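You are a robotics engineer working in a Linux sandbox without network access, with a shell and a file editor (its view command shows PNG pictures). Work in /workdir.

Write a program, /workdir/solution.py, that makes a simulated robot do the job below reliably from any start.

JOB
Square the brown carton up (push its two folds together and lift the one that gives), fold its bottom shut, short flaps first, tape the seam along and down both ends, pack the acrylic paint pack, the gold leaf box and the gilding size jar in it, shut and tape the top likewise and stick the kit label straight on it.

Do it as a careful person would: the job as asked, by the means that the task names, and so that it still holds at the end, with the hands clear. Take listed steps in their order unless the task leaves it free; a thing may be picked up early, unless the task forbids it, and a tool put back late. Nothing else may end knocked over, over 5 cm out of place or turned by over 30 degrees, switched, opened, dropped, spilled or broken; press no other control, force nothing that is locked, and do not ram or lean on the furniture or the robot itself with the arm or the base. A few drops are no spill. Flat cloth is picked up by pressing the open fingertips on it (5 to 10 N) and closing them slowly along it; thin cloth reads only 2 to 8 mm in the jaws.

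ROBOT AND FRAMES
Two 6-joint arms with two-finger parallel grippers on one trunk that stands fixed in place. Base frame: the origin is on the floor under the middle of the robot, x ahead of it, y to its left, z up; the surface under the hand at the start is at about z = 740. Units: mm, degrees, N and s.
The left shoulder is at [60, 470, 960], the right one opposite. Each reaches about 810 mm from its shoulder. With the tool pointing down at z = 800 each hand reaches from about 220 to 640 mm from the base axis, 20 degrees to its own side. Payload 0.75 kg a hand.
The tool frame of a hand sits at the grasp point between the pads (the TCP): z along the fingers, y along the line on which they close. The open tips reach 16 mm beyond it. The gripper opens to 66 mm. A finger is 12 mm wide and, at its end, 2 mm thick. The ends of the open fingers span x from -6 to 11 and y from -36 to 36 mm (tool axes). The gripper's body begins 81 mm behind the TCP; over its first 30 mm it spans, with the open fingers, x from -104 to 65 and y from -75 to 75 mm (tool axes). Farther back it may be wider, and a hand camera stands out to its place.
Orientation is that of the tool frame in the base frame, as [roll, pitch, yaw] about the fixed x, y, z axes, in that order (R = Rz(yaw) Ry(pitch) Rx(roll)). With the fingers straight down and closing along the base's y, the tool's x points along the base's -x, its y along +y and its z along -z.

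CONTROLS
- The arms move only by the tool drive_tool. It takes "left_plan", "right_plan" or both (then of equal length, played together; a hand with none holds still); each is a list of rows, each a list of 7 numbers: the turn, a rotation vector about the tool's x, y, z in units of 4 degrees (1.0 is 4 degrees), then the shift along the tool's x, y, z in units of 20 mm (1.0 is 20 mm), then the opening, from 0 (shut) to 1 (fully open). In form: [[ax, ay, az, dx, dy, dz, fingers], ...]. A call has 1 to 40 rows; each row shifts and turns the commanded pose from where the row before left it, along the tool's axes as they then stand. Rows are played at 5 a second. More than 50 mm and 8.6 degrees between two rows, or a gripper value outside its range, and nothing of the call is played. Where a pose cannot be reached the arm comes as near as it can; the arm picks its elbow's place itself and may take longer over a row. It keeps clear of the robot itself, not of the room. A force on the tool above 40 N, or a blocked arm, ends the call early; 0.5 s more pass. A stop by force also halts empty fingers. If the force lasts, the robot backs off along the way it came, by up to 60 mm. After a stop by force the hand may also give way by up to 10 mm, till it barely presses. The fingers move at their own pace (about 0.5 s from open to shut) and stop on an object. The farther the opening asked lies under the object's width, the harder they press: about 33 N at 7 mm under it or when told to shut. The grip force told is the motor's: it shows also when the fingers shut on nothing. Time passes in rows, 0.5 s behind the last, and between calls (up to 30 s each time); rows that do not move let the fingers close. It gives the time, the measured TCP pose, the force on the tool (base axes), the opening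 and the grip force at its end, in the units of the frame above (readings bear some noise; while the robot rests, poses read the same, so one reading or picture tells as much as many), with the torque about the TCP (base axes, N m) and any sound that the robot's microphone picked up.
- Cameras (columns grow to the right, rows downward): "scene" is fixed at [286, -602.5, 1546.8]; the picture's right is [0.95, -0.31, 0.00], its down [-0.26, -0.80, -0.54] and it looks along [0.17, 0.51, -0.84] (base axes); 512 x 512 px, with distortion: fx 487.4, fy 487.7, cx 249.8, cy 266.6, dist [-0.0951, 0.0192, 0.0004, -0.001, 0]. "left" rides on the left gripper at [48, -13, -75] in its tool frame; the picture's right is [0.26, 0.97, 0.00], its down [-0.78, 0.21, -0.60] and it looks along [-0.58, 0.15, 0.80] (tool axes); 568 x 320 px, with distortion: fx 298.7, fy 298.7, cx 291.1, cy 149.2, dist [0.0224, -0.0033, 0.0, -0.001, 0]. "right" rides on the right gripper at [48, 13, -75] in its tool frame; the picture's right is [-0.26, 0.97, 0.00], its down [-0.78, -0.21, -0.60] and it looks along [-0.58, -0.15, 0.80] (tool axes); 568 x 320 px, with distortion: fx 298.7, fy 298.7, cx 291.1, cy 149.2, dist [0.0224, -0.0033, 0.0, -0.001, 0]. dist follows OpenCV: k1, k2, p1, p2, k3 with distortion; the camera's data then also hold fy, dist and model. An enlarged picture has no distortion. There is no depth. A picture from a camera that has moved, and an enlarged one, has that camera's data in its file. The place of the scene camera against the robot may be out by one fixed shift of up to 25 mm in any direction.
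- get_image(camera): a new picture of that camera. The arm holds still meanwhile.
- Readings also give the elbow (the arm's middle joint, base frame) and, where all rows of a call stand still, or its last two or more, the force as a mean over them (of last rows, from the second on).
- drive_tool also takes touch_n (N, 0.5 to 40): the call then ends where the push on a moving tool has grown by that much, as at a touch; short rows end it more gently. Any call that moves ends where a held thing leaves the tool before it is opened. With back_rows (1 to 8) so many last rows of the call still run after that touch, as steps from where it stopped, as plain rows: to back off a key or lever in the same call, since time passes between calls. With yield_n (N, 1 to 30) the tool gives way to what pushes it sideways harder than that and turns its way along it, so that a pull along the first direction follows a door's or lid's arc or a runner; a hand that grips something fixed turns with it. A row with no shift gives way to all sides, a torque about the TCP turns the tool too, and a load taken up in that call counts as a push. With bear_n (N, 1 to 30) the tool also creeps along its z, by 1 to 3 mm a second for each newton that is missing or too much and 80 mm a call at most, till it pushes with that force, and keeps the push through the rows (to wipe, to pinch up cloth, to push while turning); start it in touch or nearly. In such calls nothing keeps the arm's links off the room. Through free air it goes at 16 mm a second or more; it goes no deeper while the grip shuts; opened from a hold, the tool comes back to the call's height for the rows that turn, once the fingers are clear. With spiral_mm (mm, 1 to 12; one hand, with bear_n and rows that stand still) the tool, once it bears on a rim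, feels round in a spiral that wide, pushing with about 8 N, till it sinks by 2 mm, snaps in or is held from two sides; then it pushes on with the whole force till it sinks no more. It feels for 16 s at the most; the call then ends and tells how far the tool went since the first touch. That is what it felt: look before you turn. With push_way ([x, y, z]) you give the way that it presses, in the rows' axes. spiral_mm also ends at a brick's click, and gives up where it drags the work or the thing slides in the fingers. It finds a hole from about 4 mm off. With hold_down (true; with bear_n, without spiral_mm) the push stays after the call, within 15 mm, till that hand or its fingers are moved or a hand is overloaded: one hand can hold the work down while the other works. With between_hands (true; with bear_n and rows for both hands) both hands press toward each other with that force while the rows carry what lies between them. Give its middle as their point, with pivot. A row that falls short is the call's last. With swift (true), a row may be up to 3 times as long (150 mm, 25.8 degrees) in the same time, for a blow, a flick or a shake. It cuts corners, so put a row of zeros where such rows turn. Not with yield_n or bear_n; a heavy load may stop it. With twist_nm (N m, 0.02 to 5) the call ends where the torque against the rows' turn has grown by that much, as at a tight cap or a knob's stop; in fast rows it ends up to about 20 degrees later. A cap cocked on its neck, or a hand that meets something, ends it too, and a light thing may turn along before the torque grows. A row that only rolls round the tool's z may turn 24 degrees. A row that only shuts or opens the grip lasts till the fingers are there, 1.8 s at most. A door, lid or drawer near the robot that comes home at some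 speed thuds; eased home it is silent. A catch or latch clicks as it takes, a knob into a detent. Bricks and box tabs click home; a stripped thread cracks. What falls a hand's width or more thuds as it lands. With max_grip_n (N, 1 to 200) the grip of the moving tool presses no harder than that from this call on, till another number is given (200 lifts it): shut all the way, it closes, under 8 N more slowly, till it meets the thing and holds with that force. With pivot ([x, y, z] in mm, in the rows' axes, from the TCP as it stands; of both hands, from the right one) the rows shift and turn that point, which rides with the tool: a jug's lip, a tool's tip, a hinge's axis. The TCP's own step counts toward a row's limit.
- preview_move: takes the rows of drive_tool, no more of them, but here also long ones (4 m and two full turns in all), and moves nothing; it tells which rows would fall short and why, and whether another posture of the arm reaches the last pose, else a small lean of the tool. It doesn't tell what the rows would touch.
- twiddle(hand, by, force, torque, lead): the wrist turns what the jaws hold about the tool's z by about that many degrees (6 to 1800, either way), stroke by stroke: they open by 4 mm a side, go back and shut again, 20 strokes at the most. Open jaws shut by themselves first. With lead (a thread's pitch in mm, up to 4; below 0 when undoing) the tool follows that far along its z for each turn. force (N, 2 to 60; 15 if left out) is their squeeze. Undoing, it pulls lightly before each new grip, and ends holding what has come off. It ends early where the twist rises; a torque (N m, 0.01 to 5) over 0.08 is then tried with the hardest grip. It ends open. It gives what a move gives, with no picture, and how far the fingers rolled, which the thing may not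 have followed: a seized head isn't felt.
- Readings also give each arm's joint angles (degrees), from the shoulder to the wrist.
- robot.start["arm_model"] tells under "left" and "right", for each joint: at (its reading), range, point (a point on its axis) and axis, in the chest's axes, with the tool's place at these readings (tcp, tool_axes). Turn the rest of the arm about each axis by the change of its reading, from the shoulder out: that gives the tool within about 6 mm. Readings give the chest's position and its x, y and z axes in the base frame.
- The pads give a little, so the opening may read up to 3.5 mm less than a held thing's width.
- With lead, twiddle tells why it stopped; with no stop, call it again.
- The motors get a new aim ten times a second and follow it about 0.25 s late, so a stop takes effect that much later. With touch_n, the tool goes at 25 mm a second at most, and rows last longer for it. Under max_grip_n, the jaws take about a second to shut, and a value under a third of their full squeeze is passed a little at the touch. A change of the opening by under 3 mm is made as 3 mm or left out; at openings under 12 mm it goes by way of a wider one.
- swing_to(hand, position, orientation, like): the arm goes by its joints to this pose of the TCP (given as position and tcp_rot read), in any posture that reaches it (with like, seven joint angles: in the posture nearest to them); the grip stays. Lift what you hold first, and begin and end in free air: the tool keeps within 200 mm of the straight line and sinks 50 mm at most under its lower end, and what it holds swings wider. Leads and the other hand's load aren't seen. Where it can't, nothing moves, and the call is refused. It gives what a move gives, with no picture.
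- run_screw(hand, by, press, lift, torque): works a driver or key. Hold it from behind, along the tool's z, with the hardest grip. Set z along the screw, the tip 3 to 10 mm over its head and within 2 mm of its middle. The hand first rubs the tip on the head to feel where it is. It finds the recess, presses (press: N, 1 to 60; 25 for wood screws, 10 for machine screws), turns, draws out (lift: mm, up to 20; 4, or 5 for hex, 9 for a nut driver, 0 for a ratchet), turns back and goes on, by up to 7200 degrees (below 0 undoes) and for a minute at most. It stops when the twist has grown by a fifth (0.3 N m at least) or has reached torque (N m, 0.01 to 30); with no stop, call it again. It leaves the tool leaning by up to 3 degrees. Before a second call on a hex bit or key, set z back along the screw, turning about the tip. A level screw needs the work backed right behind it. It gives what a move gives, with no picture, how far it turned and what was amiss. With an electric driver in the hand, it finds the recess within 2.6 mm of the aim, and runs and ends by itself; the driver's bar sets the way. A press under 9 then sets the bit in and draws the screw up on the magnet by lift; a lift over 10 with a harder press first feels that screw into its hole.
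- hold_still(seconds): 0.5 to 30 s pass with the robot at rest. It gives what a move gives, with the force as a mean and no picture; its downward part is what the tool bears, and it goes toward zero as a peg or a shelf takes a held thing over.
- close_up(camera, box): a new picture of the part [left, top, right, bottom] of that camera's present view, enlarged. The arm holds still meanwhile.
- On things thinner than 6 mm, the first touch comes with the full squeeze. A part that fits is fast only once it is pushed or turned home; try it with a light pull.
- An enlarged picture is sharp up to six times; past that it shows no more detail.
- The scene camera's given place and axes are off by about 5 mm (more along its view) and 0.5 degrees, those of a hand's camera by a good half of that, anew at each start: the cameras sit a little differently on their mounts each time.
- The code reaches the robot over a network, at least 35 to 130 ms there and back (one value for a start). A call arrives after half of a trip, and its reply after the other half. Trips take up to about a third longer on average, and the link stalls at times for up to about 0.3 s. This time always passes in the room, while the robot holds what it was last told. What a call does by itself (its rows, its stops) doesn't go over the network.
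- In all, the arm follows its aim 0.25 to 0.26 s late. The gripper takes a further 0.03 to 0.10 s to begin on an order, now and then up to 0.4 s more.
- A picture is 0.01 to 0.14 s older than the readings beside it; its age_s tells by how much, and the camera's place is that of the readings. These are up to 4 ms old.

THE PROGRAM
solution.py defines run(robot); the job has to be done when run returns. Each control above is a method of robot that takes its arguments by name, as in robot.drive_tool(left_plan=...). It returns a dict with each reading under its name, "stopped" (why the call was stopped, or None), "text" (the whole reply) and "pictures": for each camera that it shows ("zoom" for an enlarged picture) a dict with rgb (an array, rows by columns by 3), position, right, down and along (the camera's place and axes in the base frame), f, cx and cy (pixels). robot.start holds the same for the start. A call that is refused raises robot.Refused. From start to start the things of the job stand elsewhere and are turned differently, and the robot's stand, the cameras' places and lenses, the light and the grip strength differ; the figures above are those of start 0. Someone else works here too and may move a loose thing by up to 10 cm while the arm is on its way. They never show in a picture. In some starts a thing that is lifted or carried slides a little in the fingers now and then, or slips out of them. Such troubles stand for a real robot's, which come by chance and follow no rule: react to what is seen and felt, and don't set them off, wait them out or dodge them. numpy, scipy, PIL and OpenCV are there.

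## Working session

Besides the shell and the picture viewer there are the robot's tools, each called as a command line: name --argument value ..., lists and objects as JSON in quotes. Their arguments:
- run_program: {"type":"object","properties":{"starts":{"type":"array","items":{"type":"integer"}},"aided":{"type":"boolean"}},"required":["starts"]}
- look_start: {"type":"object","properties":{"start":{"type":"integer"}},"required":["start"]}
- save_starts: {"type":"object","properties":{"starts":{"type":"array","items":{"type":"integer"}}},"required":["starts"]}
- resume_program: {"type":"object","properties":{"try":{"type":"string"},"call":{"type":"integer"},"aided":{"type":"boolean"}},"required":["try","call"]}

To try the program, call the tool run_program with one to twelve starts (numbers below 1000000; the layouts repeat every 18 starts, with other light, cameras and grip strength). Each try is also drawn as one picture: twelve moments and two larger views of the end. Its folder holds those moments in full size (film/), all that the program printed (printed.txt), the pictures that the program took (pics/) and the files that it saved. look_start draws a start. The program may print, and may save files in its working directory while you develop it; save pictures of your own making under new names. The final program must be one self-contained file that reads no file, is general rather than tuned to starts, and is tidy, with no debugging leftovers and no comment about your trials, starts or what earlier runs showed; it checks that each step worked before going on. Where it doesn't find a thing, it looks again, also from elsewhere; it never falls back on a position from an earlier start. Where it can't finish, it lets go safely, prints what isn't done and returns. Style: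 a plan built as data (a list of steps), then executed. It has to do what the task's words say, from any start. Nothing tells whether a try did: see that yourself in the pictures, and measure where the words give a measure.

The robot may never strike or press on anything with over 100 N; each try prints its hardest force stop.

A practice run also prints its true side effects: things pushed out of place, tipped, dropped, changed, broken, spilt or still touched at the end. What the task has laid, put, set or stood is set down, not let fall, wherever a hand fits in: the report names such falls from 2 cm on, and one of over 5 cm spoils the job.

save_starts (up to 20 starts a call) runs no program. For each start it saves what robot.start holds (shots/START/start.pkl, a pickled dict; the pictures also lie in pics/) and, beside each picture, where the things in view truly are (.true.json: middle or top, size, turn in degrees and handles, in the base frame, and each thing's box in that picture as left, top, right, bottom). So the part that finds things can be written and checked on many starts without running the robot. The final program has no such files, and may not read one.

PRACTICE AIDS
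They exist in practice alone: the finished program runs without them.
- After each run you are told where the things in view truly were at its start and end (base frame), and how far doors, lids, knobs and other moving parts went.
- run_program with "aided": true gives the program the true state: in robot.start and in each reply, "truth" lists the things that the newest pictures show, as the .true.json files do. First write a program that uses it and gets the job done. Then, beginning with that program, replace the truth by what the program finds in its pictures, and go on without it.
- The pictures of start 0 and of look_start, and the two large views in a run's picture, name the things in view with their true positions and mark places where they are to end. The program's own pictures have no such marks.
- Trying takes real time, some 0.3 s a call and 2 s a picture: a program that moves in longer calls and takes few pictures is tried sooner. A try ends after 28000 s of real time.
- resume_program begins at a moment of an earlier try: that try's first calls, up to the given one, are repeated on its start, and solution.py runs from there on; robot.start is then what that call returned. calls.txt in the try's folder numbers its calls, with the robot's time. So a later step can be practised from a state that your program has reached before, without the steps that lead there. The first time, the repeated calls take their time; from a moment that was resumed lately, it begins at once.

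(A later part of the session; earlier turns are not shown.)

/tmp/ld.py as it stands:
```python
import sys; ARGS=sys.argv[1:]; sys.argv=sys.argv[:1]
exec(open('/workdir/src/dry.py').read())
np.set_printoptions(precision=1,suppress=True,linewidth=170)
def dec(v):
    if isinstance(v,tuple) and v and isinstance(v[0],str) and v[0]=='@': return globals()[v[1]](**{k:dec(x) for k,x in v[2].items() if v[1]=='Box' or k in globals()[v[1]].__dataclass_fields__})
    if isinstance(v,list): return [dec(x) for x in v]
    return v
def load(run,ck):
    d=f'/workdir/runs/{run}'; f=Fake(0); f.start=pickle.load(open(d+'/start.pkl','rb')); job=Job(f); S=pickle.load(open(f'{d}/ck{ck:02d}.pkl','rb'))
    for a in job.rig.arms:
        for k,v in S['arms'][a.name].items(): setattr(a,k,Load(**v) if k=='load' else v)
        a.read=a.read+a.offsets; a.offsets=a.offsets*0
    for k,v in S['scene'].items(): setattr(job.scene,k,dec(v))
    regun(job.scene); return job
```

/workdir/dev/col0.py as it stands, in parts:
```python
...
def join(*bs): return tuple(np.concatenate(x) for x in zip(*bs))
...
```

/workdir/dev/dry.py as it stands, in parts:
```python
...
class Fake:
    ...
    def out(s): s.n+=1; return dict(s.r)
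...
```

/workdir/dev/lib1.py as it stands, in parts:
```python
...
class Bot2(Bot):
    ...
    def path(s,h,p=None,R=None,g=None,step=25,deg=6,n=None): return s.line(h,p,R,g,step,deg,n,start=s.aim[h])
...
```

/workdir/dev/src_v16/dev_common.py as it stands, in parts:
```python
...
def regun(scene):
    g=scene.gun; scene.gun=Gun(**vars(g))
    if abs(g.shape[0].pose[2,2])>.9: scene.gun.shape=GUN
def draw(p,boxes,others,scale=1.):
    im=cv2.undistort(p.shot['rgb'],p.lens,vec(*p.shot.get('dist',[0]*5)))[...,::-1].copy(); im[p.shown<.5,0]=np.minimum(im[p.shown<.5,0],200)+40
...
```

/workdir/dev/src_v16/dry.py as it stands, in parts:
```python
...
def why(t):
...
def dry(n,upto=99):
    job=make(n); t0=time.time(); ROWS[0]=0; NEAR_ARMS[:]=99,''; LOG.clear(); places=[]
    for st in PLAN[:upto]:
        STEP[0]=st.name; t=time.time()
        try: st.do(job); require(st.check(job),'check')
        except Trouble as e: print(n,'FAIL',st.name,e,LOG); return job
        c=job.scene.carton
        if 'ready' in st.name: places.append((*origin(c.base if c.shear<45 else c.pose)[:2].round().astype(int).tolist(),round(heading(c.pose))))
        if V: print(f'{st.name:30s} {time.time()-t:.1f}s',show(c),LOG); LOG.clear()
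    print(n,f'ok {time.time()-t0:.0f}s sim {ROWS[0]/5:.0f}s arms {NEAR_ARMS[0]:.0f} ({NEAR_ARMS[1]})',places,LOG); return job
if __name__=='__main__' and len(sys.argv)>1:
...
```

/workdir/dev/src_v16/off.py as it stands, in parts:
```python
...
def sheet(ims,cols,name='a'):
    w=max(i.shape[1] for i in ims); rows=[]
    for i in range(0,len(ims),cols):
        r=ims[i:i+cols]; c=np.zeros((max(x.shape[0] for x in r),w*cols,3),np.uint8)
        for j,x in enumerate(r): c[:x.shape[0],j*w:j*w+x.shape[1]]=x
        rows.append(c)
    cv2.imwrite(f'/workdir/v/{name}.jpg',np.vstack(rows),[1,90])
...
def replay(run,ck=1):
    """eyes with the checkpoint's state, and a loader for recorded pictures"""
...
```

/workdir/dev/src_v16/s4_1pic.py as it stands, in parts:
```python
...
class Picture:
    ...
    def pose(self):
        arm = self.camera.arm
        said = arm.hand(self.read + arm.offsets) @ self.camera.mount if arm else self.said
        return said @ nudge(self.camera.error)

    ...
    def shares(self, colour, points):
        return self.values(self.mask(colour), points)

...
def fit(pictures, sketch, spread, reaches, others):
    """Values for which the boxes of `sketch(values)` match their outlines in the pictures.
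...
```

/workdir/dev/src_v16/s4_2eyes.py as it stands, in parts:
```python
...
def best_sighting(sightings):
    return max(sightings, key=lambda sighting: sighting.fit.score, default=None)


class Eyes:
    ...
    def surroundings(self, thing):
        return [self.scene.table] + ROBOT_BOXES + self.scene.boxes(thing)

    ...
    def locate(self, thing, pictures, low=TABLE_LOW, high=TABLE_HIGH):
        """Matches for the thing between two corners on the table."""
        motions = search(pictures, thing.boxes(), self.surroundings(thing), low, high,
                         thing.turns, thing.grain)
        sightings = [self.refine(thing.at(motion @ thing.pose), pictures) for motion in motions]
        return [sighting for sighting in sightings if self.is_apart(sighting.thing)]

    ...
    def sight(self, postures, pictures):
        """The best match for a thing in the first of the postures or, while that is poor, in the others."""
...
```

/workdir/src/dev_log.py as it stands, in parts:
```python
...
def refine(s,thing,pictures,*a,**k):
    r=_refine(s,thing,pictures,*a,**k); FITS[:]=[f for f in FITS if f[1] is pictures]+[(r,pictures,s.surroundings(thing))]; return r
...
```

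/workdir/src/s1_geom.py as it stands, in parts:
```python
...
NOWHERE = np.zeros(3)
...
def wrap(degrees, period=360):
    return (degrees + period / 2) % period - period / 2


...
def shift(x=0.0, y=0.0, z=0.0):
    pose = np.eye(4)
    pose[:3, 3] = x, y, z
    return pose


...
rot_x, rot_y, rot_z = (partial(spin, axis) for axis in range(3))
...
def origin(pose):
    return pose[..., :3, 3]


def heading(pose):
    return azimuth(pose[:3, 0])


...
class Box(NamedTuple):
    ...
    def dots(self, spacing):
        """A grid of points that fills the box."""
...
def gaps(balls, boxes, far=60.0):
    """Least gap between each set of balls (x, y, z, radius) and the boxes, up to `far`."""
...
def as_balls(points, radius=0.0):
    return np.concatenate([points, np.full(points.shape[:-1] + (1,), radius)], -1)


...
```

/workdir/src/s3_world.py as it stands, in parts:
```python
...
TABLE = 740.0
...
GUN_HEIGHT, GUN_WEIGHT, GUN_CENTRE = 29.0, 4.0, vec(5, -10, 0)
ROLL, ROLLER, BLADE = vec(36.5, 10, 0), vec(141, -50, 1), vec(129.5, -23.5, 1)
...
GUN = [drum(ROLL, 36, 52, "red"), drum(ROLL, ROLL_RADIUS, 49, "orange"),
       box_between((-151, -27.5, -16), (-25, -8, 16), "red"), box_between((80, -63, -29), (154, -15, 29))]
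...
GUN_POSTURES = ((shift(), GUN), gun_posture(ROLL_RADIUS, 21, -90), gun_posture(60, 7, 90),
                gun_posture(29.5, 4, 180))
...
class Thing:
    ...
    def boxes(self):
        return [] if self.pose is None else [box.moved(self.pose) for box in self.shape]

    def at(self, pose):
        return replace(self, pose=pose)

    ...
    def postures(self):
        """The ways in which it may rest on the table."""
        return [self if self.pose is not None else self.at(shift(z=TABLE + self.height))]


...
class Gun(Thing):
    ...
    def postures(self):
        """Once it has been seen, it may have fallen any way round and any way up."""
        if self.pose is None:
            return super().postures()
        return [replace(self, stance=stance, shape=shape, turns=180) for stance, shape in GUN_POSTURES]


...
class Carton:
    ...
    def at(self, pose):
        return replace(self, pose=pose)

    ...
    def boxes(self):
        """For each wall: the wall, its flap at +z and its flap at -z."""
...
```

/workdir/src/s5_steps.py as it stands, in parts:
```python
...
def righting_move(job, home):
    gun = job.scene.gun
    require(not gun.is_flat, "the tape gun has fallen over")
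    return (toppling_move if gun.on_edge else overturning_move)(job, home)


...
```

```bash
cd /workdir/src; cat dev_log.py; cat off.py; for r in 3006 3008 3010 3011 3020; do tail -n 12 /workdir/runs/119_start$r/log.txt | cut -c1-220; echo; done
```

```text
# ---- logging and checkpoints
import re
CFG = json.load(open('/workdir/src/cfg.json'))
STRENGTH={}; T0=time.time(); LOGF = open('log.txt','w'); NCALL=[0]; LAST={}; TRUTH={}
def log(*a): LOGF.write(' '.join(map(str,a))+'\n'); LOGF.flush()
_call=Rig.call
def call(self,control,**k):
    if NCALL[0]==CFG.get('calls'): NCALL[0]+=1; raise Enough()
    NCALL[0]+=1; r=_call(self,control,**k); LAST.update(r)
    for h in('left','right'): STRENGTH[h]=max(STRENGTH.get(h,0),r.get(h+'_grip_force',0))
    for t in r.get('truth') or []:
        if r.get('pictures'): TRUTH[t['name']]=FRESH[t['name']]=t
    for l in r['text'].split('\n'):
        if l.startswith('heard'): log('     ',l)
        elif control in('drive_tool','swing_to') and l.strip() and not re.match(r'(time|left|right|chest|truth|stops so)',l) and not r.get('stopped'): log('      TEXT',NCALL[0],l[:260])
    if r.get('stopped'): log('      STOP',r['stopped'])
    return r
Rig.call=call
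def status(a):
    e=invert(a.target)@a.pose
    return f"{a.name[0]} {origin(a.pose).round().astype(int)} e{origin(a.pose)-origin(a.target)} r{np.linalg.norm(turn_of(e)):.1f} F{np.round(LAST.get(a.name+'_force',[0])).astype(int)} w{a.width:.1f}"+(f' q{a.joints.round().astype(int)} dq{(a.joints-a.row[:6]).round().astype(int)}' if CFG.get('q') else '')
_play=Rig.play
def play(self,*legs,**o):
    if legs[0].name in CFG.get('split',[]) and len(legs[0].stretches)>CFG.get('chunk',1):
        k=CFG.get('chunk',1)
        for i in range(0,len(legs[0].stretches),k):
            play(self,*(l._replace(stretches=l.stretches[i:i+k]) for l in legs),**o)
        return
    try: _play(self,*legs,**o)
    finally:
        if legs[0].name not in CFG.get('mute',['near','leave','in','shut','open','above','up']): log(f"  {NCALL[0]:4d} {legs[0].name:8s}",' | '.join(status(l.arm) for l in legs))
    if legs[0].name in CFG.get('snap',[]) : snap(self,legs[0].name)
Rig.play=play
def snap(rig,tag):
    if 'zoom' in CFG and tag not in('carton','items'): r=rig.call('close_up',camera='scene',box=CFG['zoom']); im=r['pictures']['zoom']
    else: r=rig.call('get_image',camera='scene'); im=r['pictures']['scene']
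    cv2.imwrite(f'snap_{NCALL[0]:04d}_{tag}.jpg',im['rgb'][...,::-1])
    if r.get('truth'):
        c=true_carton(r['truth'])
        if rig.right.load.weight==GUN_WEIGHT: log('       gun',true_roller(r['truth']))
        log('       true',*([[t['centre'],t.get('yaw'),t.get('tilt')] for t in r['truth'] if t['name'] in CFG['watch']] if 'watch' in CFG else [show(c) if c else None]))
        for a in rig.arms:
            for t in r['truth']:
                if a.load.weight and t['name'] in CFG.get('watch',[]) and 'carton' not in t['name']: log('       in hand',place(invert(a.pose),place(GAUGE[0],t['centre'])))
    for h in CFG.get('hands',[]): cv2.imwrite(f'snap_{NCALL[0]:04d}_{tag}_{h}.jpg',rig.call('get_image',camera=h)['pictures'][h]['rgb'][...,::-1])
    return r
_swing=Rig.swing
def swing(self,arm,j):
    if np.abs(arm.joints[:3]-j[:3]).max()>.1 and abs(abs(j[4])-BENT)>.01: log('      swing',arm.name,arm.joints,j)
    r=_swing(self,arm,j)
    if not r: log('      REFUSED',NCALL[0],arm.name,arm.joints.round(),j.round(),origin(arm.pose).round(),origin(arm.hand(j)).round(),ROUTE[0])
    return r
_tr=Rig.take_route
def take_route(s,arm,*a):
    r=_tr(s,arm,*a)
    if not r: log('      STUCK',NCALL[0],arm.name,arm.joints.round(),arm.row[:6].round(),ROUTE[0])
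    return r
Rig.take_route=take_route
ROUTE=['']; _fr=find_route
def find_route(a,g,f): r=_fr(a,g,f); ROUTE[0]=' '.join(str(x.round().astype(int)) for x in r); return r
Rig.swing=swing
def enc(v):
    if isinstance(v,(Carton,Thing)): return ('@',type(v).__name__,{k:enc(x) for k,x in v.__dict__.items()})
    if isinstance(v,Box): return ('@','Box',v._asdict())
    if isinstance(v,list): return [enc(x) for x in v]
    return v
def dec(v):
    if isinstance(v,tuple) and v and isinstance(v[0],str) and v[0]=='@': return globals()[v[1]](**{k:dec(x) for k,x in v[2].items() if k!='spot'})
    if isinstance(v,list): return [dec(x) for x in v]
    return v
def cameras(E): return [E.fixed,*E.hands.values()]
def state(job):
    arms={a.name:{k:(v.__dict__ if k=='load' else v) for k,v in a.__dict__.items()} for a in job.rig.arms}
    return dict(n=NCALL[0],arms=arms,scene={k:enc(v) for k,v in job.scene.__dict__.items()},cams=[(c.error,c.mount,c.table_tone) for c in cameras(job.eyes)],truth=TRUTH,gauge=GAUGE[0])
def save_state(job,name): pickle.dump(state(job),open(name,'wb'))
def load_state(job,name):
    S=pickle.load(open(name,'rb')); NCALL[0]=S['n']; TRUTH.update(S['truth']); GAUGE[0]=S['gauge']
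    for a in job.rig.arms:
        for k,v in S['arms'][a.name].items(): setattr(a,k,Load(**v) if k=='load' else v)
        if 'trimmed_at' not in S['arms'][a.name]: a.trimmed_at=a.row[:6].copy()
    for k,v in S['scene'].items(): setattr(job.scene,k,dec(v))
    regun(job.scene)
    for a,b in zip(job.scene.items,Scene().items): a.across=b.across
    for c,v in zip(cameras(job.eyes),S['cams']): c.error,c.mount,c.table_tone=v
GAUGE=[np.eye(4)]; FRESH={}
def versus(thing):
    if thing.pose is None: return 'none'
    if isinstance(thing,Carton):
        t=true_carton(FRESH.values())
        if t is None: return show(thing)
        t=t.at(GAUGE[0]@t.pose); return show(thing)+'\n             true '+show(t)
    n={'tape gun':'red tape gun','label feeder':'kit label'}.get(thing.name,thing.name); c=origin(thing.boxes()[0].pose if n=='kit label' else thing.pose); s=f'{thing.name} {c[:2]} {heading(thing.pose):.0f}'
    t=FRESH.get(n)
    if t and n!='leaflet': s+=f" err {(c-place(GAUGE[0],t['centre']))[:2]} {wrap(heading(thing.pose)-t['yaw']-90*(n=='kit label')-heading(GAUGE[0]),180) if thing.turns else 0:.1f}"
    return s
FITS=[]; SHOTS=[]
_P=Picture.__init__
def _pinit(s,camera,shot,body):
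    _P(s,camera,shot,body); s.shot=shot; s.n=NCALL[0]; SHOTS[:]=[shot]
    if CFG.get('rec'): pickle.dump(dict(cam=camera.name,shot=shot,body=body,read=s.read),open(f'p{NCALL[0]:04d}.pkl','wb'))
Picture.__init__=_pinit
_refine=Eyes.refine
def refine(s,thing,pictures,*a,**k):
    r=_refine(s,thing,pictures,*a,**k); FITS[:]=[f for f in FITS if f[1] is pictures]+[(r,pictures,s.surroundings(thing))]; return r
Eyes.refine=refine
def spy(name):
    old=getattr(Eyes,name)
    def new(s,thing,*a,**k):
        FITS.clear(); FRESH.clear(); n=NCALL[0]; r='raised'
        try: r=old(s,thing,*a,**k); return r
        finally:
            if FITS:
                last=[f for f in FITS if f[1] is FITS[-1][1]]; b=max(last,key=lambda f:f[0].fit.score); f=b[0].fit
                log(f'    {n:4d} {name} {r} [{f.matched}/{f.shown} d{f.doubt:.1f} n{len(FITS)} p{len(b[1])}]',versus(thing))
                cv2.imwrite(f'look_{n:04d}_{name}.jpg',strip([draw(p,b[0].thing.boxes(),b[2]) for p in b[1][-4:]]))
    setattr(Eyes,name,new)
spy('find'); spy('confirm'); spy('update')
JOB=[]
_ji=Job.__init__
def ji(s,r): _ji(s,r); JOB.append(s)
Job.__init__=ji
def seam_frame(): return invert(top_of(JOB[0].scene.carton)@shift(z=CARD/2))
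def true_roller(truth):
    for t in truth:
        if 'tape gun' in t['name']:
            f=lambda p: place(seam_frame(),place(GAUGE[0],p)); c,h=f(t['centre']),f(t['handles'][0])
            s2=azimuth((c-h)[[0,2]])+np.degrees(math.atan2(17.5,93)); r=c[[0,2]]+141*vec(cos(s2),sin(s2))-50*vec(sin(s2),-cos(s2))
            return f'true slant {s2:.0f} roller [{r[0]:.0f} {c[1]+1.5*(c[1]-h[1]):.0f} {r[1]:.0f}]'
_ih=Eyes.in_hand
def in_hand(s,thing,arm,grip):
    FRESH.clear(); n=NCALL[0]; g=s.glance; P=[]; s.glance=lambda *a:(P.extend(g(*a)),P)[1]
    r=_ih(s,thing,arm,grip); del s.glance; F=seam_frame()
    log(f'    {n:4d} in_hand [{r.fit.matched}/{r.fit.shown} p{len(P)}]',r.fit.values,'nominal',place(F@arm.pose@invert(grip),ROLLER).round(),'seen',place(F@r.thing.pose,ROLLER).round(),true_roller(FRESH.values()))
    cv2.imwrite(f'look_{n:04d}_inhand.jpg',strip([draw(p,r.thing.boxes(),BACKDROP) for p in P]))
    return r
Eyes.in_hand=in_hand
def told(name):
    old=globals()[name]
    def new(job,*a): n=NCALL[0]; r=old(job,*a); log(f'    {n:4d} {name} {r} ({NCALL[0]-n} calls)'); cv2.imwrite(f'look_{n:04d}_{name}.jpg',SHOTS[-1]['rgb'][...,::-1]); return r
    globals()[name]=new
told('tape_shows'); told('item_shows'); told('label_skew')
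_survey=Eyes.survey
def survey(s):
    _survey(s); FRESH.update(TRUTH); t=true_carton(TRUTH.values())
    if t: GAUGE[0]=s.scene.carton.pose@invert(tidy(t).pose)
    log('    edges',s.scene.near_edge,s.scene.left_edge,'gauge',place(GAUGE[0],(400,-100,740))-(400,-100,740),f'{heading(GAUGE[0]):.1f}','offs',*(a.offsets for a in s.rig.arms))
    for th in s.scene.things(): log('      ',versus(th).split('\n')[0])
Eyes.survey=survey
_cal=Eyes.calibrate
def calibrate(s,*a): r=_cal(s,*a); f=_refine(s,r,a[1]).fit; log('    calibrated',f.matched,f.shown,len(a[1])); return r
Eyes.calibrate=calibrate
class Enough(Exception): pass
def run(robot):
    import traceback,builtins
    first=CFG.get('first',0)
    if CFG.get('from'): robot.start['pictures']=pickle.load(open(f"/workdir/runs/{CFG['from']}/start.pkl",'rb'))['pictures']
    pickle.dump(dict(robot.start),open('start.pkl','wb'))
    job=Job(robot); count=[0]
    if CFG.get('from'): load_state(job,f"/workdir/runs/{CFG['from']}/ck{first:02d}.pkl")
    if 'prepare' in globals(): prepare(job,robot)
    def say(*a):
        log('!!',*a); builtins.print(*a)
        if 'Setback' in a[0]:
            if not isinstance(sys.exc_info()[1],Trouble): log(traceback.format_exc(limit=-4))
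            snap(job.rig,'setback'); count[0]+=1
            if count[0]>CFG.get('setbacks',99): raise Enough()
    globals()['print']=say
    def wrapped(i,step):
        def do(job): log(f'== {i} {step.name} (call {NCALL[0]}, t {LAST.get("time",0):.0f}, real {time.time()-T0:.0f})'); step.do(job)
        def check(job):
            r=step.check(job)
            if r and not os.path.exists(f'ck{i+1:02d}.pkl'): save_state(job,f'ck{i+1:02d}.pkl')
            return r
        return step._replace(do=do,check=check)
    try:
        plan=[wrapped(i,s) for i,s in enumerate(PLAN)][first:CFG.get('upto',99)]
        for step in work_through(job,plan): print('Not done:',step.name)
        if 'experiment' in globals(): experiment(job)
        log('end',NCALL[0],STRENGTH,f'real {time.time()-T0:.0f}'); save_state(job,'ck99.pkl')
    except Enough: log('enough')
    except Exception:
        log(traceback.format_exc(limit=-4)); snap(job.rig,'fail')
"""offline vision helpers"""
import sys,glob,copy
for f in ['s1_geom.py','s2_arm.py','s3_world.py']+sorted(glob.glob('/workdir/src/s4_*.py'))+['dev_common.py']: exec(compile(open(f if f[0]=='/' else '/workdir/src/'+f).read(),f,'exec'))
class Fake:
    class Refused(Exception): pass
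    def __init__(s,start): s.start=start
def load(run,calibrated=False):
    D=pickle.load(open(glob.glob(f'/workdir/runs/{run}*/rec.pkl')[0],'rb')); rig=Rig(Fake(D['start'])); E=Eyes(rig,Scene())
    cams={'scene':E.fixed,**{a.name:c for a,c in E.hands.items()}}; P=[]
    def setcal(v):
        rows=v[12:].reshape(5,6).copy(); E.fixed.error=rows[0]
        for i,(a,c) in enumerate(E.hands.items()): a.offsets,c.error=rows[1+i],rows[3+i]
    for r in D['rec']:
        if r['tag'] not in('start','first','cal'): setcal(D['values'])
        c=cams[r['cam']]
        if c.arm: c.arm.read=r['read']
        p=Picture(c,r['shot'],r['body']); p.tag=r['tag']; p.shot=r['shot']; P.append(p)
    if not calibrated: setcal(D['values']*0)
    E.setcal=setcal
    return E,P,D
def sheet(ims,cols,name='a'):
    w=max(i.shape[1] for i in ims); rows=[]
    for i in range(0,len(ims),cols):
        r=ims[i:i+cols]; c=np.zeros((max(x.shape[0] for x in r),w*cols,3),np.uint8)
        for j,x in enumerate(r): c[:x.shape[0],j*w:j*w+x.shape[1]]=x
        rows.append(c)
    cv2.imwrite(f'/workdir/v/{name}.jpg',np.vstack(rows),[1,90])
def free_camera(p,boxes):
    """the picture's own camera correction against the boxes"""
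    keep=p.camera.error.copy()
    def sk(v): p.camera.error=keep+v; return boxes
    r=fit([p],sk,vec(30,30,30,5,5,5),(25,14,8,5,3,3),ROBOT_BOXES); sk(r.values); pose=p.pose; p.camera.error=keep
    return pose,r
def dec(v):
    if isinstance(v,tuple) and v and isinstance(v[0],str) and v[0]=='@': return globals()[v[1]](**{k:dec(x) for k,x in v[2].items() if v[1]=='Box' or k in globals()[v[1]].__dataclass_fields__})
    if isinstance(v,list): return [dec(x) for x in v]
    return v
def replay(run,ck=1):
    """eyes with the checkpoint's state, and a loader for recorded pictures"""
    d=f'/workdir/runs/{run}'; rig=Rig(Fake(pickle.load(open(d+'/start.pkl','rb')))); E=Eyes(rig,Scene()); S=pickle.load(open(f'{d}/ck{ck:02d}.pkl','rb'))
    for a in rig.arms: a.offsets=S['arms'][a.name]['offsets']
    for k,v in S['scene'].items(): setattr(E.scene,k,dec(v))
    regun(E.scene)
    cams={'scene':E.fixed,**{a.name:c for a,c in E.hands.items()}}
    for c,v in zip(cams.values(),S['cams']): c.error,c.mount,c.table_tone=v
    def pics(lo,hi):
        out=[]
        for f in sorted(glob.glob(d+'/p[0-9]*.pkl')):
            n=int(f[-8:-4])
            if lo<=n<=hi:
                r=pickle.load(open(f,'rb')); c=cams[r['cam']]
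                if c.arm: c.arm.read=r['read']
                p=Picture(c,r['shot'],r['body']); p.shot=r['shot']; p.n=n; out.append(p)
        return out
    return E,pics,S
   252 lift     r [ 444 -590  855] e[-1.6 -1.6 -4.2] r0.3 F[ -1   0 -11] w21.6
      heard: thud
       gun true slant 14 roller [-144 63 -68]
       true [[461.0, -416.0, 767.0], 121.0, 176]
       in hand [ 274.9 -104.   113.6]
DROPPED {'name': 'red tape gun', 'centre': [461.0, -416.0, 767.0], 'size': [307.0, 125.0, 58.0], 'yaw': 121.0, 'tilt': 176, 'foot_top_z': [727.0, 808.0], 'handles': [[495.0, -505.0, 761.0]]}
   258 away     r [ 470 -313 1103] e[ 0.2  0.8 -0. ] r0.4 F[ 0  1 -5] w12.0
   259 away     l [ 399  148 1175] e[1.  2.4 0.5] r0.7 F[-3  4 -5] w64.0
     259 find raised [34/158 d3.7 n6 p2] tape gun [ 519.6 -253.9] 35 err [ 60.1 162.9] -85.7
!! let_go cannot find the tape gun
LANDED {'name': 'red tape gun', 'centre': [461.0, -416.0, 767.0], 'size': [307.0, 125.0, 58.0], 'yaw': 121.0, 'tilt': 176, 'foot_top_z': [727.0, 808.0], 'handles': [[495.0, -505.0, 761.0]]} False
end 303 {'left': 10.1, 'right': 23.7} real 1466

       true [[466.0, -430.0, 769.0], 27.0, 0]
   334 lift     r [ 450 -464  855] e[-1.1  0.5 -4.1] r0.6 F[ -1  -1 -10] w21.8
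      heard: thud
       gun None
       true
DROPPED {'name': 'red tape gun', 'centre': [466.0, -430.0, 769.0], 'size': [307.0, 125.0, 58.0], 'yaw': 27.0, 'tilt': 0, 'foot_top_z': [740.0, 798.0], 'handles': [[391.0, -488.0, 769.0]]}
   340 away     r [ 455 -312 1104] e[-1.9  0.1  0.9] r0.2 F[ 0  1 -4] w12.8
   341 away     l [419 129 988] e[-1.2 -0.6 -1. ] r0.4 F[ 2 -2 -3] w65.9
     341 find raised [21/85 d2.4 n6 p2] tape gun [ 505.6 -257. ] 27 err [ 45.4 224.2] 55.1
!! let_go cannot find the tape gun
LANDED {'name': 'red tape gun', 'centre': [456.0, -480.0, 767.0], 'size': [307.0, 125.0, 58.0], 'yaw': 152.0, 'tilt': 176, 'foot_top_z': [728.0, 807.0], 'handles': [[530.0, -540.0, 761.0]]} False
end 381 {'left': 12.7, 'right': 25.7} real 1430

   335 lift     r [ 455 -532  857] e[-2.1  2.6 -2.2] r0.4 F[ -1  -1 -10] w21.7
      heard: thud
       gun true slant 14 roller [-108 77 -68]
       true [[421.0, -402.0, 767.0], 121.0, 176]
       in hand [274.5 -66.8 110.6]
DROPPED {'name': 'red tape gun', 'centre': [421.0, -402.0, 767.0], 'size': [307.0, 125.0, 58.0], 'yaw': 121.0, 'tilt': 176, 'foot_top_z': [727.0, 808.0], 'handles': [[455.0, -491.0, 761.0]]}
   341 away     r [ 472 -315 1102] e[-0.2  0.6 -0.6] r0.4 F[-1  1 -4] w12.2
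   342 away     l [ 439 -113 1104] e[1.4 2.7 1.2] r0.6 F[-12  12  -5] w63.8
     342 find raised [37/163 d2.5 n6 p2] tape gun [ 528.1 -268.8] 10 err [ 98.9 130.8] 68.7
!! let_go cannot find the tape gun
LANDED {'name': 'red tape gun', 'centre': [421.0, -402.0, 767.0], 'size': [307.0, 125.0, 58.0], 'yaw': 121.0, 'tilt': 176, 'foot_top_z': [727.0, 808.0], 'handles': [[455.0, -491.0, 761.0]]} False
end 385 {'left': 21.5, 'right': 33.5} real 1652

   195 lift     r [ 506 -421  856] e[-2.1 -1.9 -3.3] r0.4 F[  1  -1 -10] w21.8
      STUCK 197 right [-24. -38.  68.  31.  25. -22.] [ 14.  -3. 105.  30.  40. -36.] [ -2  11 129  98  18  63] [-26 -46  56  14  27 -35] [ 14  -3 105  30  40 -36]
      heard: thud
       gun None
       true
DROPPED {'name': 'red tape gun', 'centre': [528.0, -395.0, 769.0], 'size': [307.0, 125.0, 58.0], 'yaw': 24.0, 'tilt': 0, 'foot_top_z': [740.0, 798.0], 'handles': [[449.0, -449.0, 769.0]]}
   202 away     r [ 477 -324 1120] e[ 7.2 -7.6 17.2] r2.4 F[ 0  2 -6] w12.9
   203 away     l [320 -17 982] e[-1.5 -0.1 -2.6] r0.3 F[ 0  1 -6] w58.9
     203 find raised [11/51 d3.6 n6 p2] tape gun [ 530.7 -266.9] 23 err [-73.1 356.1] 22.8
!! let_go cannot find the tape gun
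LANDED {'name': 'red tape gun', 'centre': [601.0, -626.0, 767.0], 'size': [307.0, 125.0, 58.0], 'yaw': -180.0, 'tilt': 176, 'foot_top_z': [727.0, 808.0], 'handles': [[694.0, -643.0, 761.0]]} False
end 247 {'left': 26.4, 'right': 33.3} real 1300

   271 lift     r [ 491 -631  855] e[-1.9  0.9 -4.5] r0.6 F[  0  -1 -10] w21.6
      heard: thud
       gun true slant 14 roller [-190 87 -69]
       true [[475.0, -453.0, 767.0], 133.0, 175]
       in hand [ 265.9 -149.7  113.6]
DROPPED {'name': 'red tape gun', 'centre': [475.0, -453.0, 767.0], 'size': [307.0, 125.0, 58.0], 'yaw': 133.0, 'tilt': 175, 'foot_top_z': [726.0, 809.0], 'handles': [[526.0, -533.0, 761.0]]}
   277 away     r [ 454 -312 1102] e[-1.1  2.1 -0.3] r0.3 F[ 0  0 -5] w12.0
   278 away     l [ 381   85 1106] e[ 1.   1.2 -1.5] r0.2 F[-6  8 -4] w65.7
     278 find raised [3/93 d14.7 n6 p2] tape gun [ 518.6 -269.1] -1 err [ 64.9 218.8] 51.7
!! let_go cannot find the tape gun
LANDED {'name': 'red tape gun', 'centre': [453.0, -490.0, 767.0], 'size': [307.0, 125.0, 58.0], 'yaw': 127.0, 'tilt': 175, 'foot_top_z': [726.0, 809.0], 'handles': [[496.0, -575.0, 761.0]]} False
end 318 {'left': 19.3, 'right': 27.4} real 1449
```

```bash
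cd /workdir/src; export OMP_NUM_THREADS=1 OPENBLAS_NUM_THREADS=1
cat > /tmp/t3.py <<'E'
import sys; K=int(sys.argv[1])
exec(open('/workdir/src/off.py').read())
for run,lo,hi in (('119_start3020',278,296),('119_start3008',341,359),('119_start3010',342,360),('119_start3006',259,277),('119_start3011',203,221))[K::2]:
    E,pics,S=replay(run,99); t=S['truth']['red tape gun']; G=S['gauge']@shift(*t['centre'])@rot_z(t['yaw']); g=E.scene.gun
    P=pics(lo,hi); out=[]
    def sh(b):
        own=b.thing.pose@b.thing.stance; return f'{b.fit.matched}/{b.fit.shown} d{b.fit.doubt:.1f} e{(origin(own)-origin(G))[:2]} {wrap(heading(own)-heading(G)):.0f} z{own[2,2]:.1f}'
    po=g.postures()[3]; t0=time.time()
    for b in E.locate(po,P): print(run,'   loc',sh(b))
    b=best_sighting(E.locate(po,P)); b=E.sight([b.thing],P); print(run,len(P),'sight',sh(b),f'{time.time()-t0:.0f}s',flush=True)
E
(python /tmp/t3.py 0 > /tmp/o0.txt 2>&1 & python /tmp/t3.py 1 > /tmp/o1.txt 2>&1; wait); cat /tmp/o0.txt /tmp/o1.txt; grep -n "def search" -A45 s4_1pic.py
```

```text
119_start3020    loc 200/403 d0.9 e[17.4 27.8] 6 z-1.0
119_start3020    loc 54/382 d7.0 e[ 138.7 -177.5] 179 z-1.0
119_start3020    loc 62/426 d3.7 e[ 132.2 -130. ] -169 z-1.0
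119_start3020    loc 188/400 d0.9 e[17.5 27.4] 6 z-1.0
119_start3020 10 sight 200/403 d0.9 e[17.4 27.9] 6 z-1.0 37s
119_start3010    loc 418/478 d0.6 e[0.7 0.2] 1 z-1.0
119_start3010    loc 172/358 d1.9 e[  66.5 -175.6] 179 z-1.0
119_start3010    loc 167/362 d2.0 e[  79.3 -192. ] -180 z-1.0
119_start3010    loc 125/338 d3.6 e[  86.2 -211.5] 178 z-1.0
119_start3010 11 sight 418/477 d0.6 e[0.7 0.2] 1 z-1.0 49s
119_start3011    loc 113/183 d0.8 e[-0.9  2.5] 0 z-1.0
119_start3011    loc 45/172 d5.8 e[174.7 -15.9] -167 z-1.0
119_start3011    loc 112/183 d0.9 e[-0.8  2.4] 0 z-1.0
119_start3011    loc 29/122 d11.9 e[ 10.8 -69. ] 32 z-1.0
119_start3011 9 sight 113/183 d0.9 e[-0.9  2.5] 0 z-1.0 25s
119_start3008    loc 95/254 d1.1 e[ 5.6 15.7] 4 z-1.0
119_start3008    loc 36/315 d4.0 e[ 184.6 -102.6] -175 z-1.0
119_start3008    loc 32/310 d5.4 e[ 204.9 -117.5] -179 z-1.0
119_start3008    loc 29/329 d3.6 e[149.2 -88.1] -176 z-1.0
119_start3008 11 sight 107/251 d0.9 e[ 5.1 12.4] 5 z-1.0 27s
119_start3006    loc 278/319 d0.7 e[ 0.3 -0.1] 0 z-1.0
119_start3006    loc 127/410 d3.1 e[  97.8 -229.9] -179 z-1.0
119_start3006    loc 127/439 d2.2 e[  78.1 -198.2] -180 z-1.0
119_start3006    loc 145/479 d3.2 e[  56.1 -162.8] 179 z-1.0
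119_start3006 10 sight 278/319 d0.7 e[ 0.4 -0.1] 0 z-1.0 21s
293:def search(pictures, boxes, others, low, high, turns, grain, count=4):
294-    """The likeliest motions along the table that bring the boxes onto their outlines.
295-
296-    The first box's middle is tried between `low` and `high`, turned by up to `turns` either way.
297-    """
298-    pivot = origin(boxes[0].pose)
299-    spots = np.stack(np.meshgrid(*(np.arange(a, b + 1, grain) for a, b in zip(low, high)), pivot[2:]), -1)
300-    spots = spots.reshape(-1, 3)
301-    spots = spots[gaps(as_balls(spots[:, None]), [box for box in others if box.colour != "table"]) > 12]
302-    patches = spots[:, None] + grain * np.array([NOWHERE, X, -X, Y, -Y])
303-    shares = np.array([picture.shares(boxes[0].colour, patches) for picture in pictures])
304-    visible = np.isfinite(shares).any(-1)
305-    likely = ((shares > .5).sum(-1) > 1).sum(0) > visible.sum(0) * .5
306-    spots, visible = spots[likely], visible[:, likely]
307-    if not len(spots):
308-        return []
309-    radius = max(np.linalg.norm(box.dots(1e3)[:, :2] - pivot[:2], axis=1).max() for box in boxes)
310-    angles = np.linspace(-turns, turns, 1 + 2 * math.ceil(math.radians(turns) * radius / grain))
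311-    cells, scores = np.unique(spots // 150, axis=0, return_inverse=True)[1], np.zeros((len(angles), len(spots)))
312-    for (i, angle), cell in itertools.product(enumerate(angles), set(cells)):
313-        group = spots[cells == cell]
314-        turned = [box.moved(shift(*group.mean(0)) @ rot_z(angle) @ shift(*-pivot)) for box in boxes]
315-        contrasts = [np.zeros((len(group), 0))]
316-        for picture in itertools.compress(pictures, visible[:, cells == cell].any(1)):
317-            outline = outline_of(turned, origin(picture.pose), 2 * grain, [ENDLESS_TABLE], 2 * grain)
318-            for colour in set(outline.colours):
319-                own = outline.only(outline.colours == colour)
320-                points = own.on(turned) + (group - group.mean(0))[:, None]
321-                contrasts.append(picture.shares(colour, points - grain * own.normals)
322-                                 - picture.shares(colour, points + grain * own.normals))
323-        contrasts = np.hstack(contrasts)
324-        scores[i, cells == cell] = np.nansum(contrasts, 1) / (np.isfinite(contrasts).sum(1) + 15)
325-    motions = []
326-    while len(motions) < count and scores.max() > .15:
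327-        i, j = np.unravel_index(scores.argmax(), scores.shape)
328-        motions.append(shift(*spots[j]) @ rot_z(angles[i]) @ shift(*-pivot))
329-        scores[np.ix_(np.abs(angles - angles[i]) < 25, np.linalg.norm(spots - spots[j], axis=1) < 3 * grain)] = 0
330-    return motions
331-
332-
```

```bash
cd /workdir/src; export OMP_NUM_THREADS=1 OPENBLAS_NUM_THREADS=1; sed -n 20,52p s3_world.py; sed -n 84,106p s3_world.py
cat > /tmp/t4.py <<'E'
exec(open('/workdir/src/off.py').read())
ims=[]
for run,lo,hi in (('119_start3020',278,296),('119_start3008',341,359)):
    E,pics,S=replay(run,99); t=S['truth']['red tape gun']; G=S['gauge']@shift(*t['centre'])@rot_z(t['yaw']); g=E.scene.gun
    P=pics(lo,hi); po=g.postures()[3]
    own=po.stance; po=po.at(shift(*origin(G)[:2],TABLE+GUN_HEIGHT)@rot_z(heading(G)))
    po=po.at(shift(*(origin(G)-origin(po.pose@own))[:2])@po.pose)
    b=E.refine(po,P); o=b.thing.pose@own; print(run,t,b.fit.matched,b.fit.shown,origin(o)-origin(G),heading(o)-heading(G))
    pv=origin(b.thing.boxes()[0].pose); print(np.array([p.shares('red',pv+10*np.array([NOWHERE,X,-X,Y,-Y])[None]) for p in P])[:,0])
    ims+=[draw(p,b.thing.boxes(),E.surroundings(g)) for p in P if np.isfinite(p.shares('red',pv[None,None])).any()][:6]
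sheet([cv2.resize(i,(568,320)) for i in ims],3)
E
python /tmp/t4.py
```

```text
          box_between((-59, -60, 0), (59, 60, FEEDER_HEIGHT - .5))]

LEAFLET = [box_between((0, -210, 0), (2, 210, 297), "white").moved(rot_y(27.5)),
           box_between((10, -210, 0), (193, 210, 5))]

# The tape gun's frame: x from the handle to the roller, z along the roll's axle.
GUN_HEIGHT, GUN_WEIGHT, GUN_CENTRE = 29.0, 4.0, vec(5, -10, 0)
ROLL, ROLLER, BLADE = vec(36.5, 10, 0), vec(141, -50, 1), vec(129.5, -23.5, 1)
ROLL_RADIUS, ROLLER_RADIUS = 52.0, 12.5
GUN = [drum(ROLL, 36, 52, "red"), drum(ROLL, ROLL_RADIUS, 49, "orange"),
       box_between((-151, -27.5, -16), (-25, -8, 16), "red"), box_between((80, -63, -29), (154, -15, 29))]
GUN_BALLS = np.array(
    [(*(ROLL + 28 * vec(cos(a), sin(a), 0)), 31) for a in range(0, 360, 45)]
    + [(x, -18, 0, 20) for x in range(-138, -20, 28)]
    + [(x, y, z, 14) for x, y in ((141, -50), (122, -32), (100, -35)) for z in (-15, 15)], float)


def gun_posture(axle_height, slope, roll):
    """The frame and the shape of a fallen gun, in a level frame under its roll. On an edge, the roll's
    lower half is in the shade. Face down, the back plate hides the hub, so the handle comes first."""
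    stance = shift(z=axle_height - GUN_HEIGHT) @ rot_y(-slope) @ rot_x(roll) @ shift(*-ROLL)
    hub, tape, handle, nose = (box.moved(stance) for box in GUN)
    if roll == 180:
        return stance, [handle, hub, tape, nose, box_between((-39, -44, -29), (92, 24, -27)).moved(stance)]
    shaded = box_between((-ROLL_RADIUS, -25, -GUN_HEIGHT), (ROLL_RADIUS, 25, axle_height - GUN_HEIGHT))
    return stance, [hub, tape, handle, nose, shaded]


# It lies flat, or it rests on the end of its handle and on its roll's rim, its roller or its roll's face.
GUN_POSTURES = ((shift(), GUN), gun_posture(ROLL_RADIUS, 21, -90), gun_posture(60, 7, 90),
                gun_posture(29.5, 4, 180))




@dataclass
class Gun(Thing):
    stance: np.ndarray = field(default_factory=shift)     # its own frame, in that of its posture

    @property
    def is_flat(self):
        return self.stance[2, 2] > .5

    @property
    def on_edge(self):
        return abs(self.stance[2, 2]) < .5

    close_fit = on_edge

    def postures(self):
        """Once it has been seen, it may have fallen any way round and any way up."""
        if self.pose is None:
            return super().postures()
        return [replace(self, stance=stance, shape=shape, turns=180) for stance, shape in GUN_POSTURES]


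119_start3020 {'name': 'red tape gun', 'centre': [453.0, -490.0, 767.0], 'size': [307.0, 125.0, 58.0], 'yaw': 127.0, 'tilt': 175, 'foot_top_z': [726.0, 809.0], 'handles': [[496.0, -575.0, 761.0]]} 180 399 [17.3 26.9 -0. ] 5.722365617737665
[[1.  1.  0.  1.  0. ]
 [1.  1.  0.1 1.  1. ]
 [1.  1.  1.  1.  1. ]
 [1.  1.  1.  1.  1. ]
 [nan nan nan nan nan]
 [nan nan nan nan nan]
 [1.  1.  1.  1.  1. ]
 [nan nan nan nan nan]
 [1.  1.  1.  0.8 1. ]
 [1.  0.  1.  0.  1. ]]
119_start3008 {'name': 'red tape gun', 'centre': [456.0, -480.0, 767.0], 'size': [307.0, 125.0, 58.0], 'yaw': 152.0, 'tilt': 176, 'foot_top_z': [728.0, 807.0], 'handles': [[530.0, -540.0, 761.0]]} 109 251 [ 5.  12.4 -0. ] 5.260629338618429
[[0.  0.  0.  0.  0. ]
 [nan nan nan nan nan]
 [1.  1.  1.  1.  1. ]
 [1.  nan 0.  nan 0. ]
 [0.  0.  0.  0.  0. ]
 [nan nan nan nan nan]
 [nan nan nan nan nan]
 [1.  1.  1.  1.  1. ]
 [nan nan nan nan nan]
 [nan nan 0.  nan nan]
 [1.  1.  1.  0.9 1. ]]
```

View /workdir/v/a.jpg

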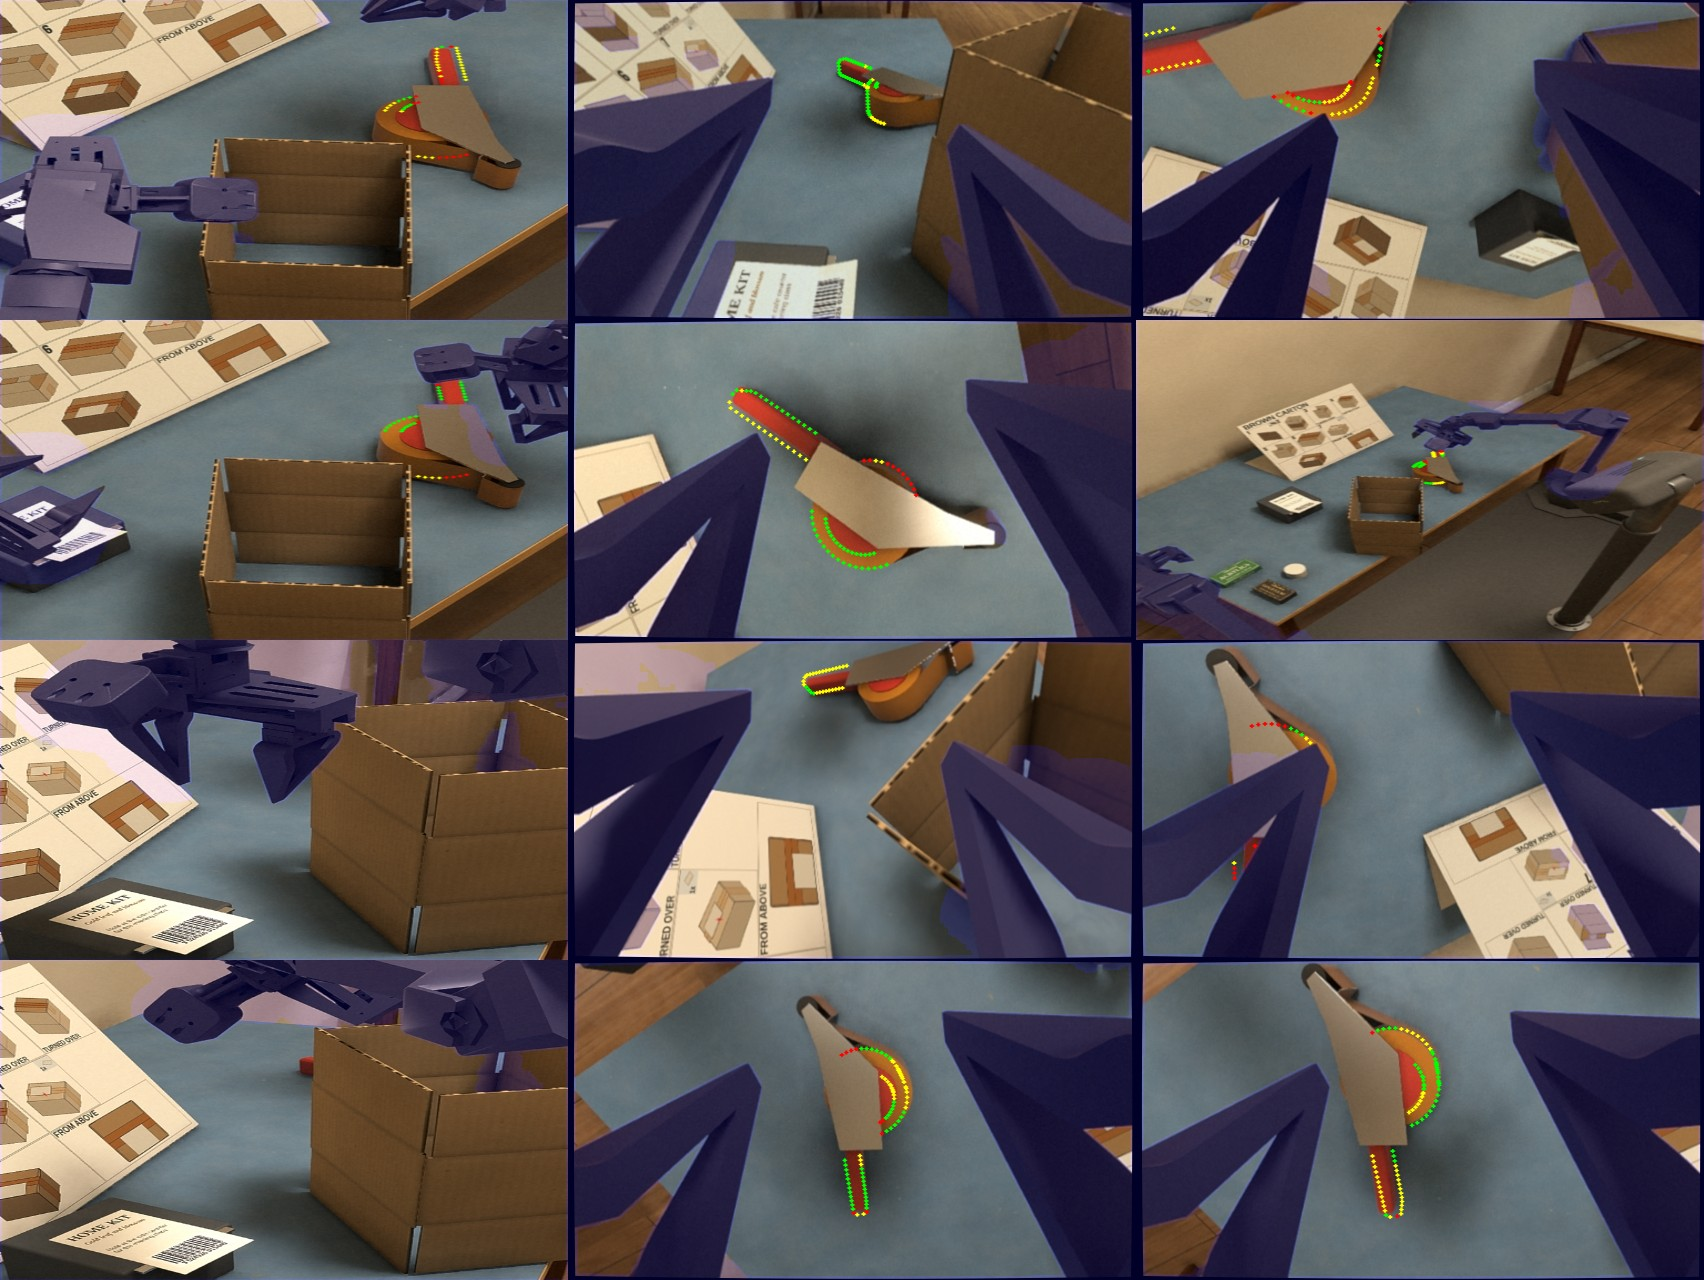

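```bash
cd /workdir/src; export OMP_NUM_THREADS=1 OPENBLAS_NUM_THREADS=1
python - <<'E'
import re
s=open('/workdir/src/dev_common.py').read()
s=s.replace("""    if abs(g.shape[0].pose[2,2])>.9: scene.gun.shape=GUN
""","")
open('/workdir/src/dev_common.py','w').write(s)
E
cat > /tmp/tu.py <<'E'
exec(open('/tmp/ld.py').read())
import os,random
runs=sorted(glob.glob('/workdir/runs/12[01]_*'))[:18]
k=int(ARGS[0]); rng=np.random.default_rng(1); which=[int(c) for c in ARGS[1]]
for d in runs[k::2]:
    r=os.path.basename(d); out=[]
    for ck in (9,22):
      for w in which:
        job=load(r,ck); g=job.scene.gun; home=g.pose.copy(); g.stance,g.shape=GUN_POSTURES[w]
        res=[]
        for t in range(2):
            while True:
                g.pose=shift(*rng.normal(0,45,2))@home@shift(ROLL[0])@rot_z(rng.normal(0,30) if w<3 else rng.uniform(60,200))
                if gaps(as_balls(np.vstack([b.dots(30) for b in g.boxes()]))[None],job.scene.boxes(g))[0]>5: break
            t0=time.time(); m=righting_move(job,home)
            res.append(f'{m.spare:.0f}/{time.time()-t0:.0f}s'+('' if m.spare>0 else '('+' '.join(why(t) for t in m.tracks if t.spare<=0)+f' {origin(g.pose)[:2]} {heading(g.pose):.0f})'))
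        out.append(' '.join(res))
    print(r,int(r[-4:])%18,origin(home)[:2],' | '.join(out),flush=True)
E
(timeout 500 python /tmp/tu.py 0 3 > /tmp/o0.txt 2>&1 & timeout 500 python /tmp/tu.py 1 3 > /tmp/o1.txt 2>&1; wait); cat /tmp/o0.txt /tmp/o1.txt | cut -c1-330
```

```text
120_start4014 0 [ 462.9 -550.6] -inf/0s(r:reach [ 506.2 -494.9] 117) -inf/1s(r:reach [ 432.  -491.1] 156) | -4/0s(r:q6=176@lift [ 467.5 -502. ] 175) -4/0s(r:q6=176@lift [ 504.9 -526.9] 173)
120_start4016 2 [ 470.7 -434.7] 10/1s -inf/0s(r:reach [ 527.1 -417.2] 143) | -0/0s(r:q6=172@lift [ 467.9 -429.5] -168) 12/0s
120_start4018 4 [ 486.1 -513.1] -inf/0s(r:reach [ 501.8 -495.3] -154) -inf/0s(r:reach [ 515.3 -409.6] 158) | -inf/0s(r:reach [ 505.  -414.6] -161) -inf/0s(r:reach [ 551.8 -529.7] 135)
120_start4020 6 [ 480.4 -457.5] -inf/0s(r:reach [ 517.4 -443.3] -164) -inf/0s(r:reach [ 479.1 -451.5] -166) | -5/0s(r:q6=177@lift [ 510.7 -442. ] -177) -inf/0s(r:reach [ 492.3 -419.5] 174)
120_start4022 8 [ 473.9 -459.3] -inf/0s(r:reach [ 525.4 -494.6] -177) -1/0s(r:q6=173@lift [ 488.4 -418.2] -170) | -inf/0s(r:reach [ 550.4 -451.2] 140) -inf/0s(r:reach [ 495.2 -447.9] 165)
120_start4024 10 [ 481.9 -469. ] -inf/0s(r:reach [ 467.6 -504.8] 127) -inf/0s(r:reach [ 490.8 -444.3] -160) | -inf/0s(r:reach [ 440.2 -440.9] 155) -3/0s(r:q6=-175@lift [ 501.  -488.8] 170)
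121_start4026 12 [ 487.  -563.4] -inf/0s(r:reach [ 527.2 -515.3] -162) -7/0s(r:q6=-179@lift [ 449.1 -560.6] 162) | -inf/0s(r:reach [ 557.9 -548.9] 99) -inf/0s(r:reach [ 469.2 -517.8] -175)
121_start4028 14 [ 528.  -611.9] -inf/0s(r:reach [ 533.1 -611.8] 104) -inf/0s(r:reach [ 583.  -572.3] 115) | -inf/0s(r:reach [ 560.3 -624.2] 118) -inf/0s(r:reach [ 463.2 -618.8] 112)
121_start4030 16 [ 473.6 -463. ] 0/1s -inf/0s(r:reach [ 538.1 -464. ] -173) | -inf/0s(r:reach [ 564.  -437.5] 100) -3/0s(r:q3=19@lift [ 478.2 -448.3] 180)
120_start4015 1 [ 544.3 -502.9] -inf/0s(r:reach [ 587.9 -443.6] 116) -inf/0s(r:reach [ 513.7 -439.8] 155) | -2/0s(r:q6=-174@lift [ 550.  -455.6] 172) -inf/0s(r:reach [ 587.4 -480.5] 171)
120_start4017 3 [ 443.5 -471.5] 12/0s 12/0s | -inf/1s(r:reach [ 443.1 -494.2] 147) -5/0s(r:q6=-177@lift [ 465.9 -424.4] 180)
120_start4019 5 [ 532.3 -386.8] -inf/1s(r:reach [ 439.5 -460.5] 159) -inf/0s(r:reach [ 542.5 -365.9] -141) | -inf/0s(r:reach [ 595.8 -395.8] 147) -inf/0s(r:reach [ 535.2 -375.9] -160)
120_start4021 7 [ 507.4 -380.2] -inf/0s(r:reach [ 536.2 -380. ] 159) -inf/0s(r:reach [ 517.9 -357.6] 149) | -inf/0s(r:reach [ 558.1 -421.3] 166) -inf/0s(r:reach [ 584.8 -385.4] 119)
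120_start4023 9 [ 491.7 -592.2] -inf/0s(r:reach [ 508.4 -590.9] 147) -inf/1s(r:reach [ 478.4 -643.2] 96) | -1/0s(r:q6=173@lift [ 507.1 -583.9] 169) -inf/1s(r:reach [ 453.9 -583. ] 124)
120_start4025 11 [ 433.6 -647.9] -inf/0s(r:reach [ 454.8 -690.2] 137) -inf/0s(r:reach [ 479.6 -613.4] -177) | -7/0s(r:q6=-179@lift [ 403.2 -656.6] 146) -inf/0s(r:reach [ 504.8 -642.9] 84)
121_start4027 13 [ 432.8 -511.8] -0/0s(r:q5=5@in [ 404.9 -464.4] -174) 9/1s | -inf/0s(r:reach [ 489.8 -466. ] 126) -inf/0s(r:reach [ 464.5 -517.1] 129)
121_start4029 15 [ 481.9 -566.1] 2/1s -inf/0s(r:reach [ 447.4 -543.8] 130) | -inf/0s(r:reach [ 556.7 -566. ] -177) -inf/0s(r:reach [ 572.8 -543.1] 97)
121_start4031 17 [ 455.3 -483.6] 2/2s -7/0s(r:q6=-179@lift [ 457.6 -472.7] 174) | -inf/0s(r:reach [ 529.8 -476.8] 121) 5/1s
```

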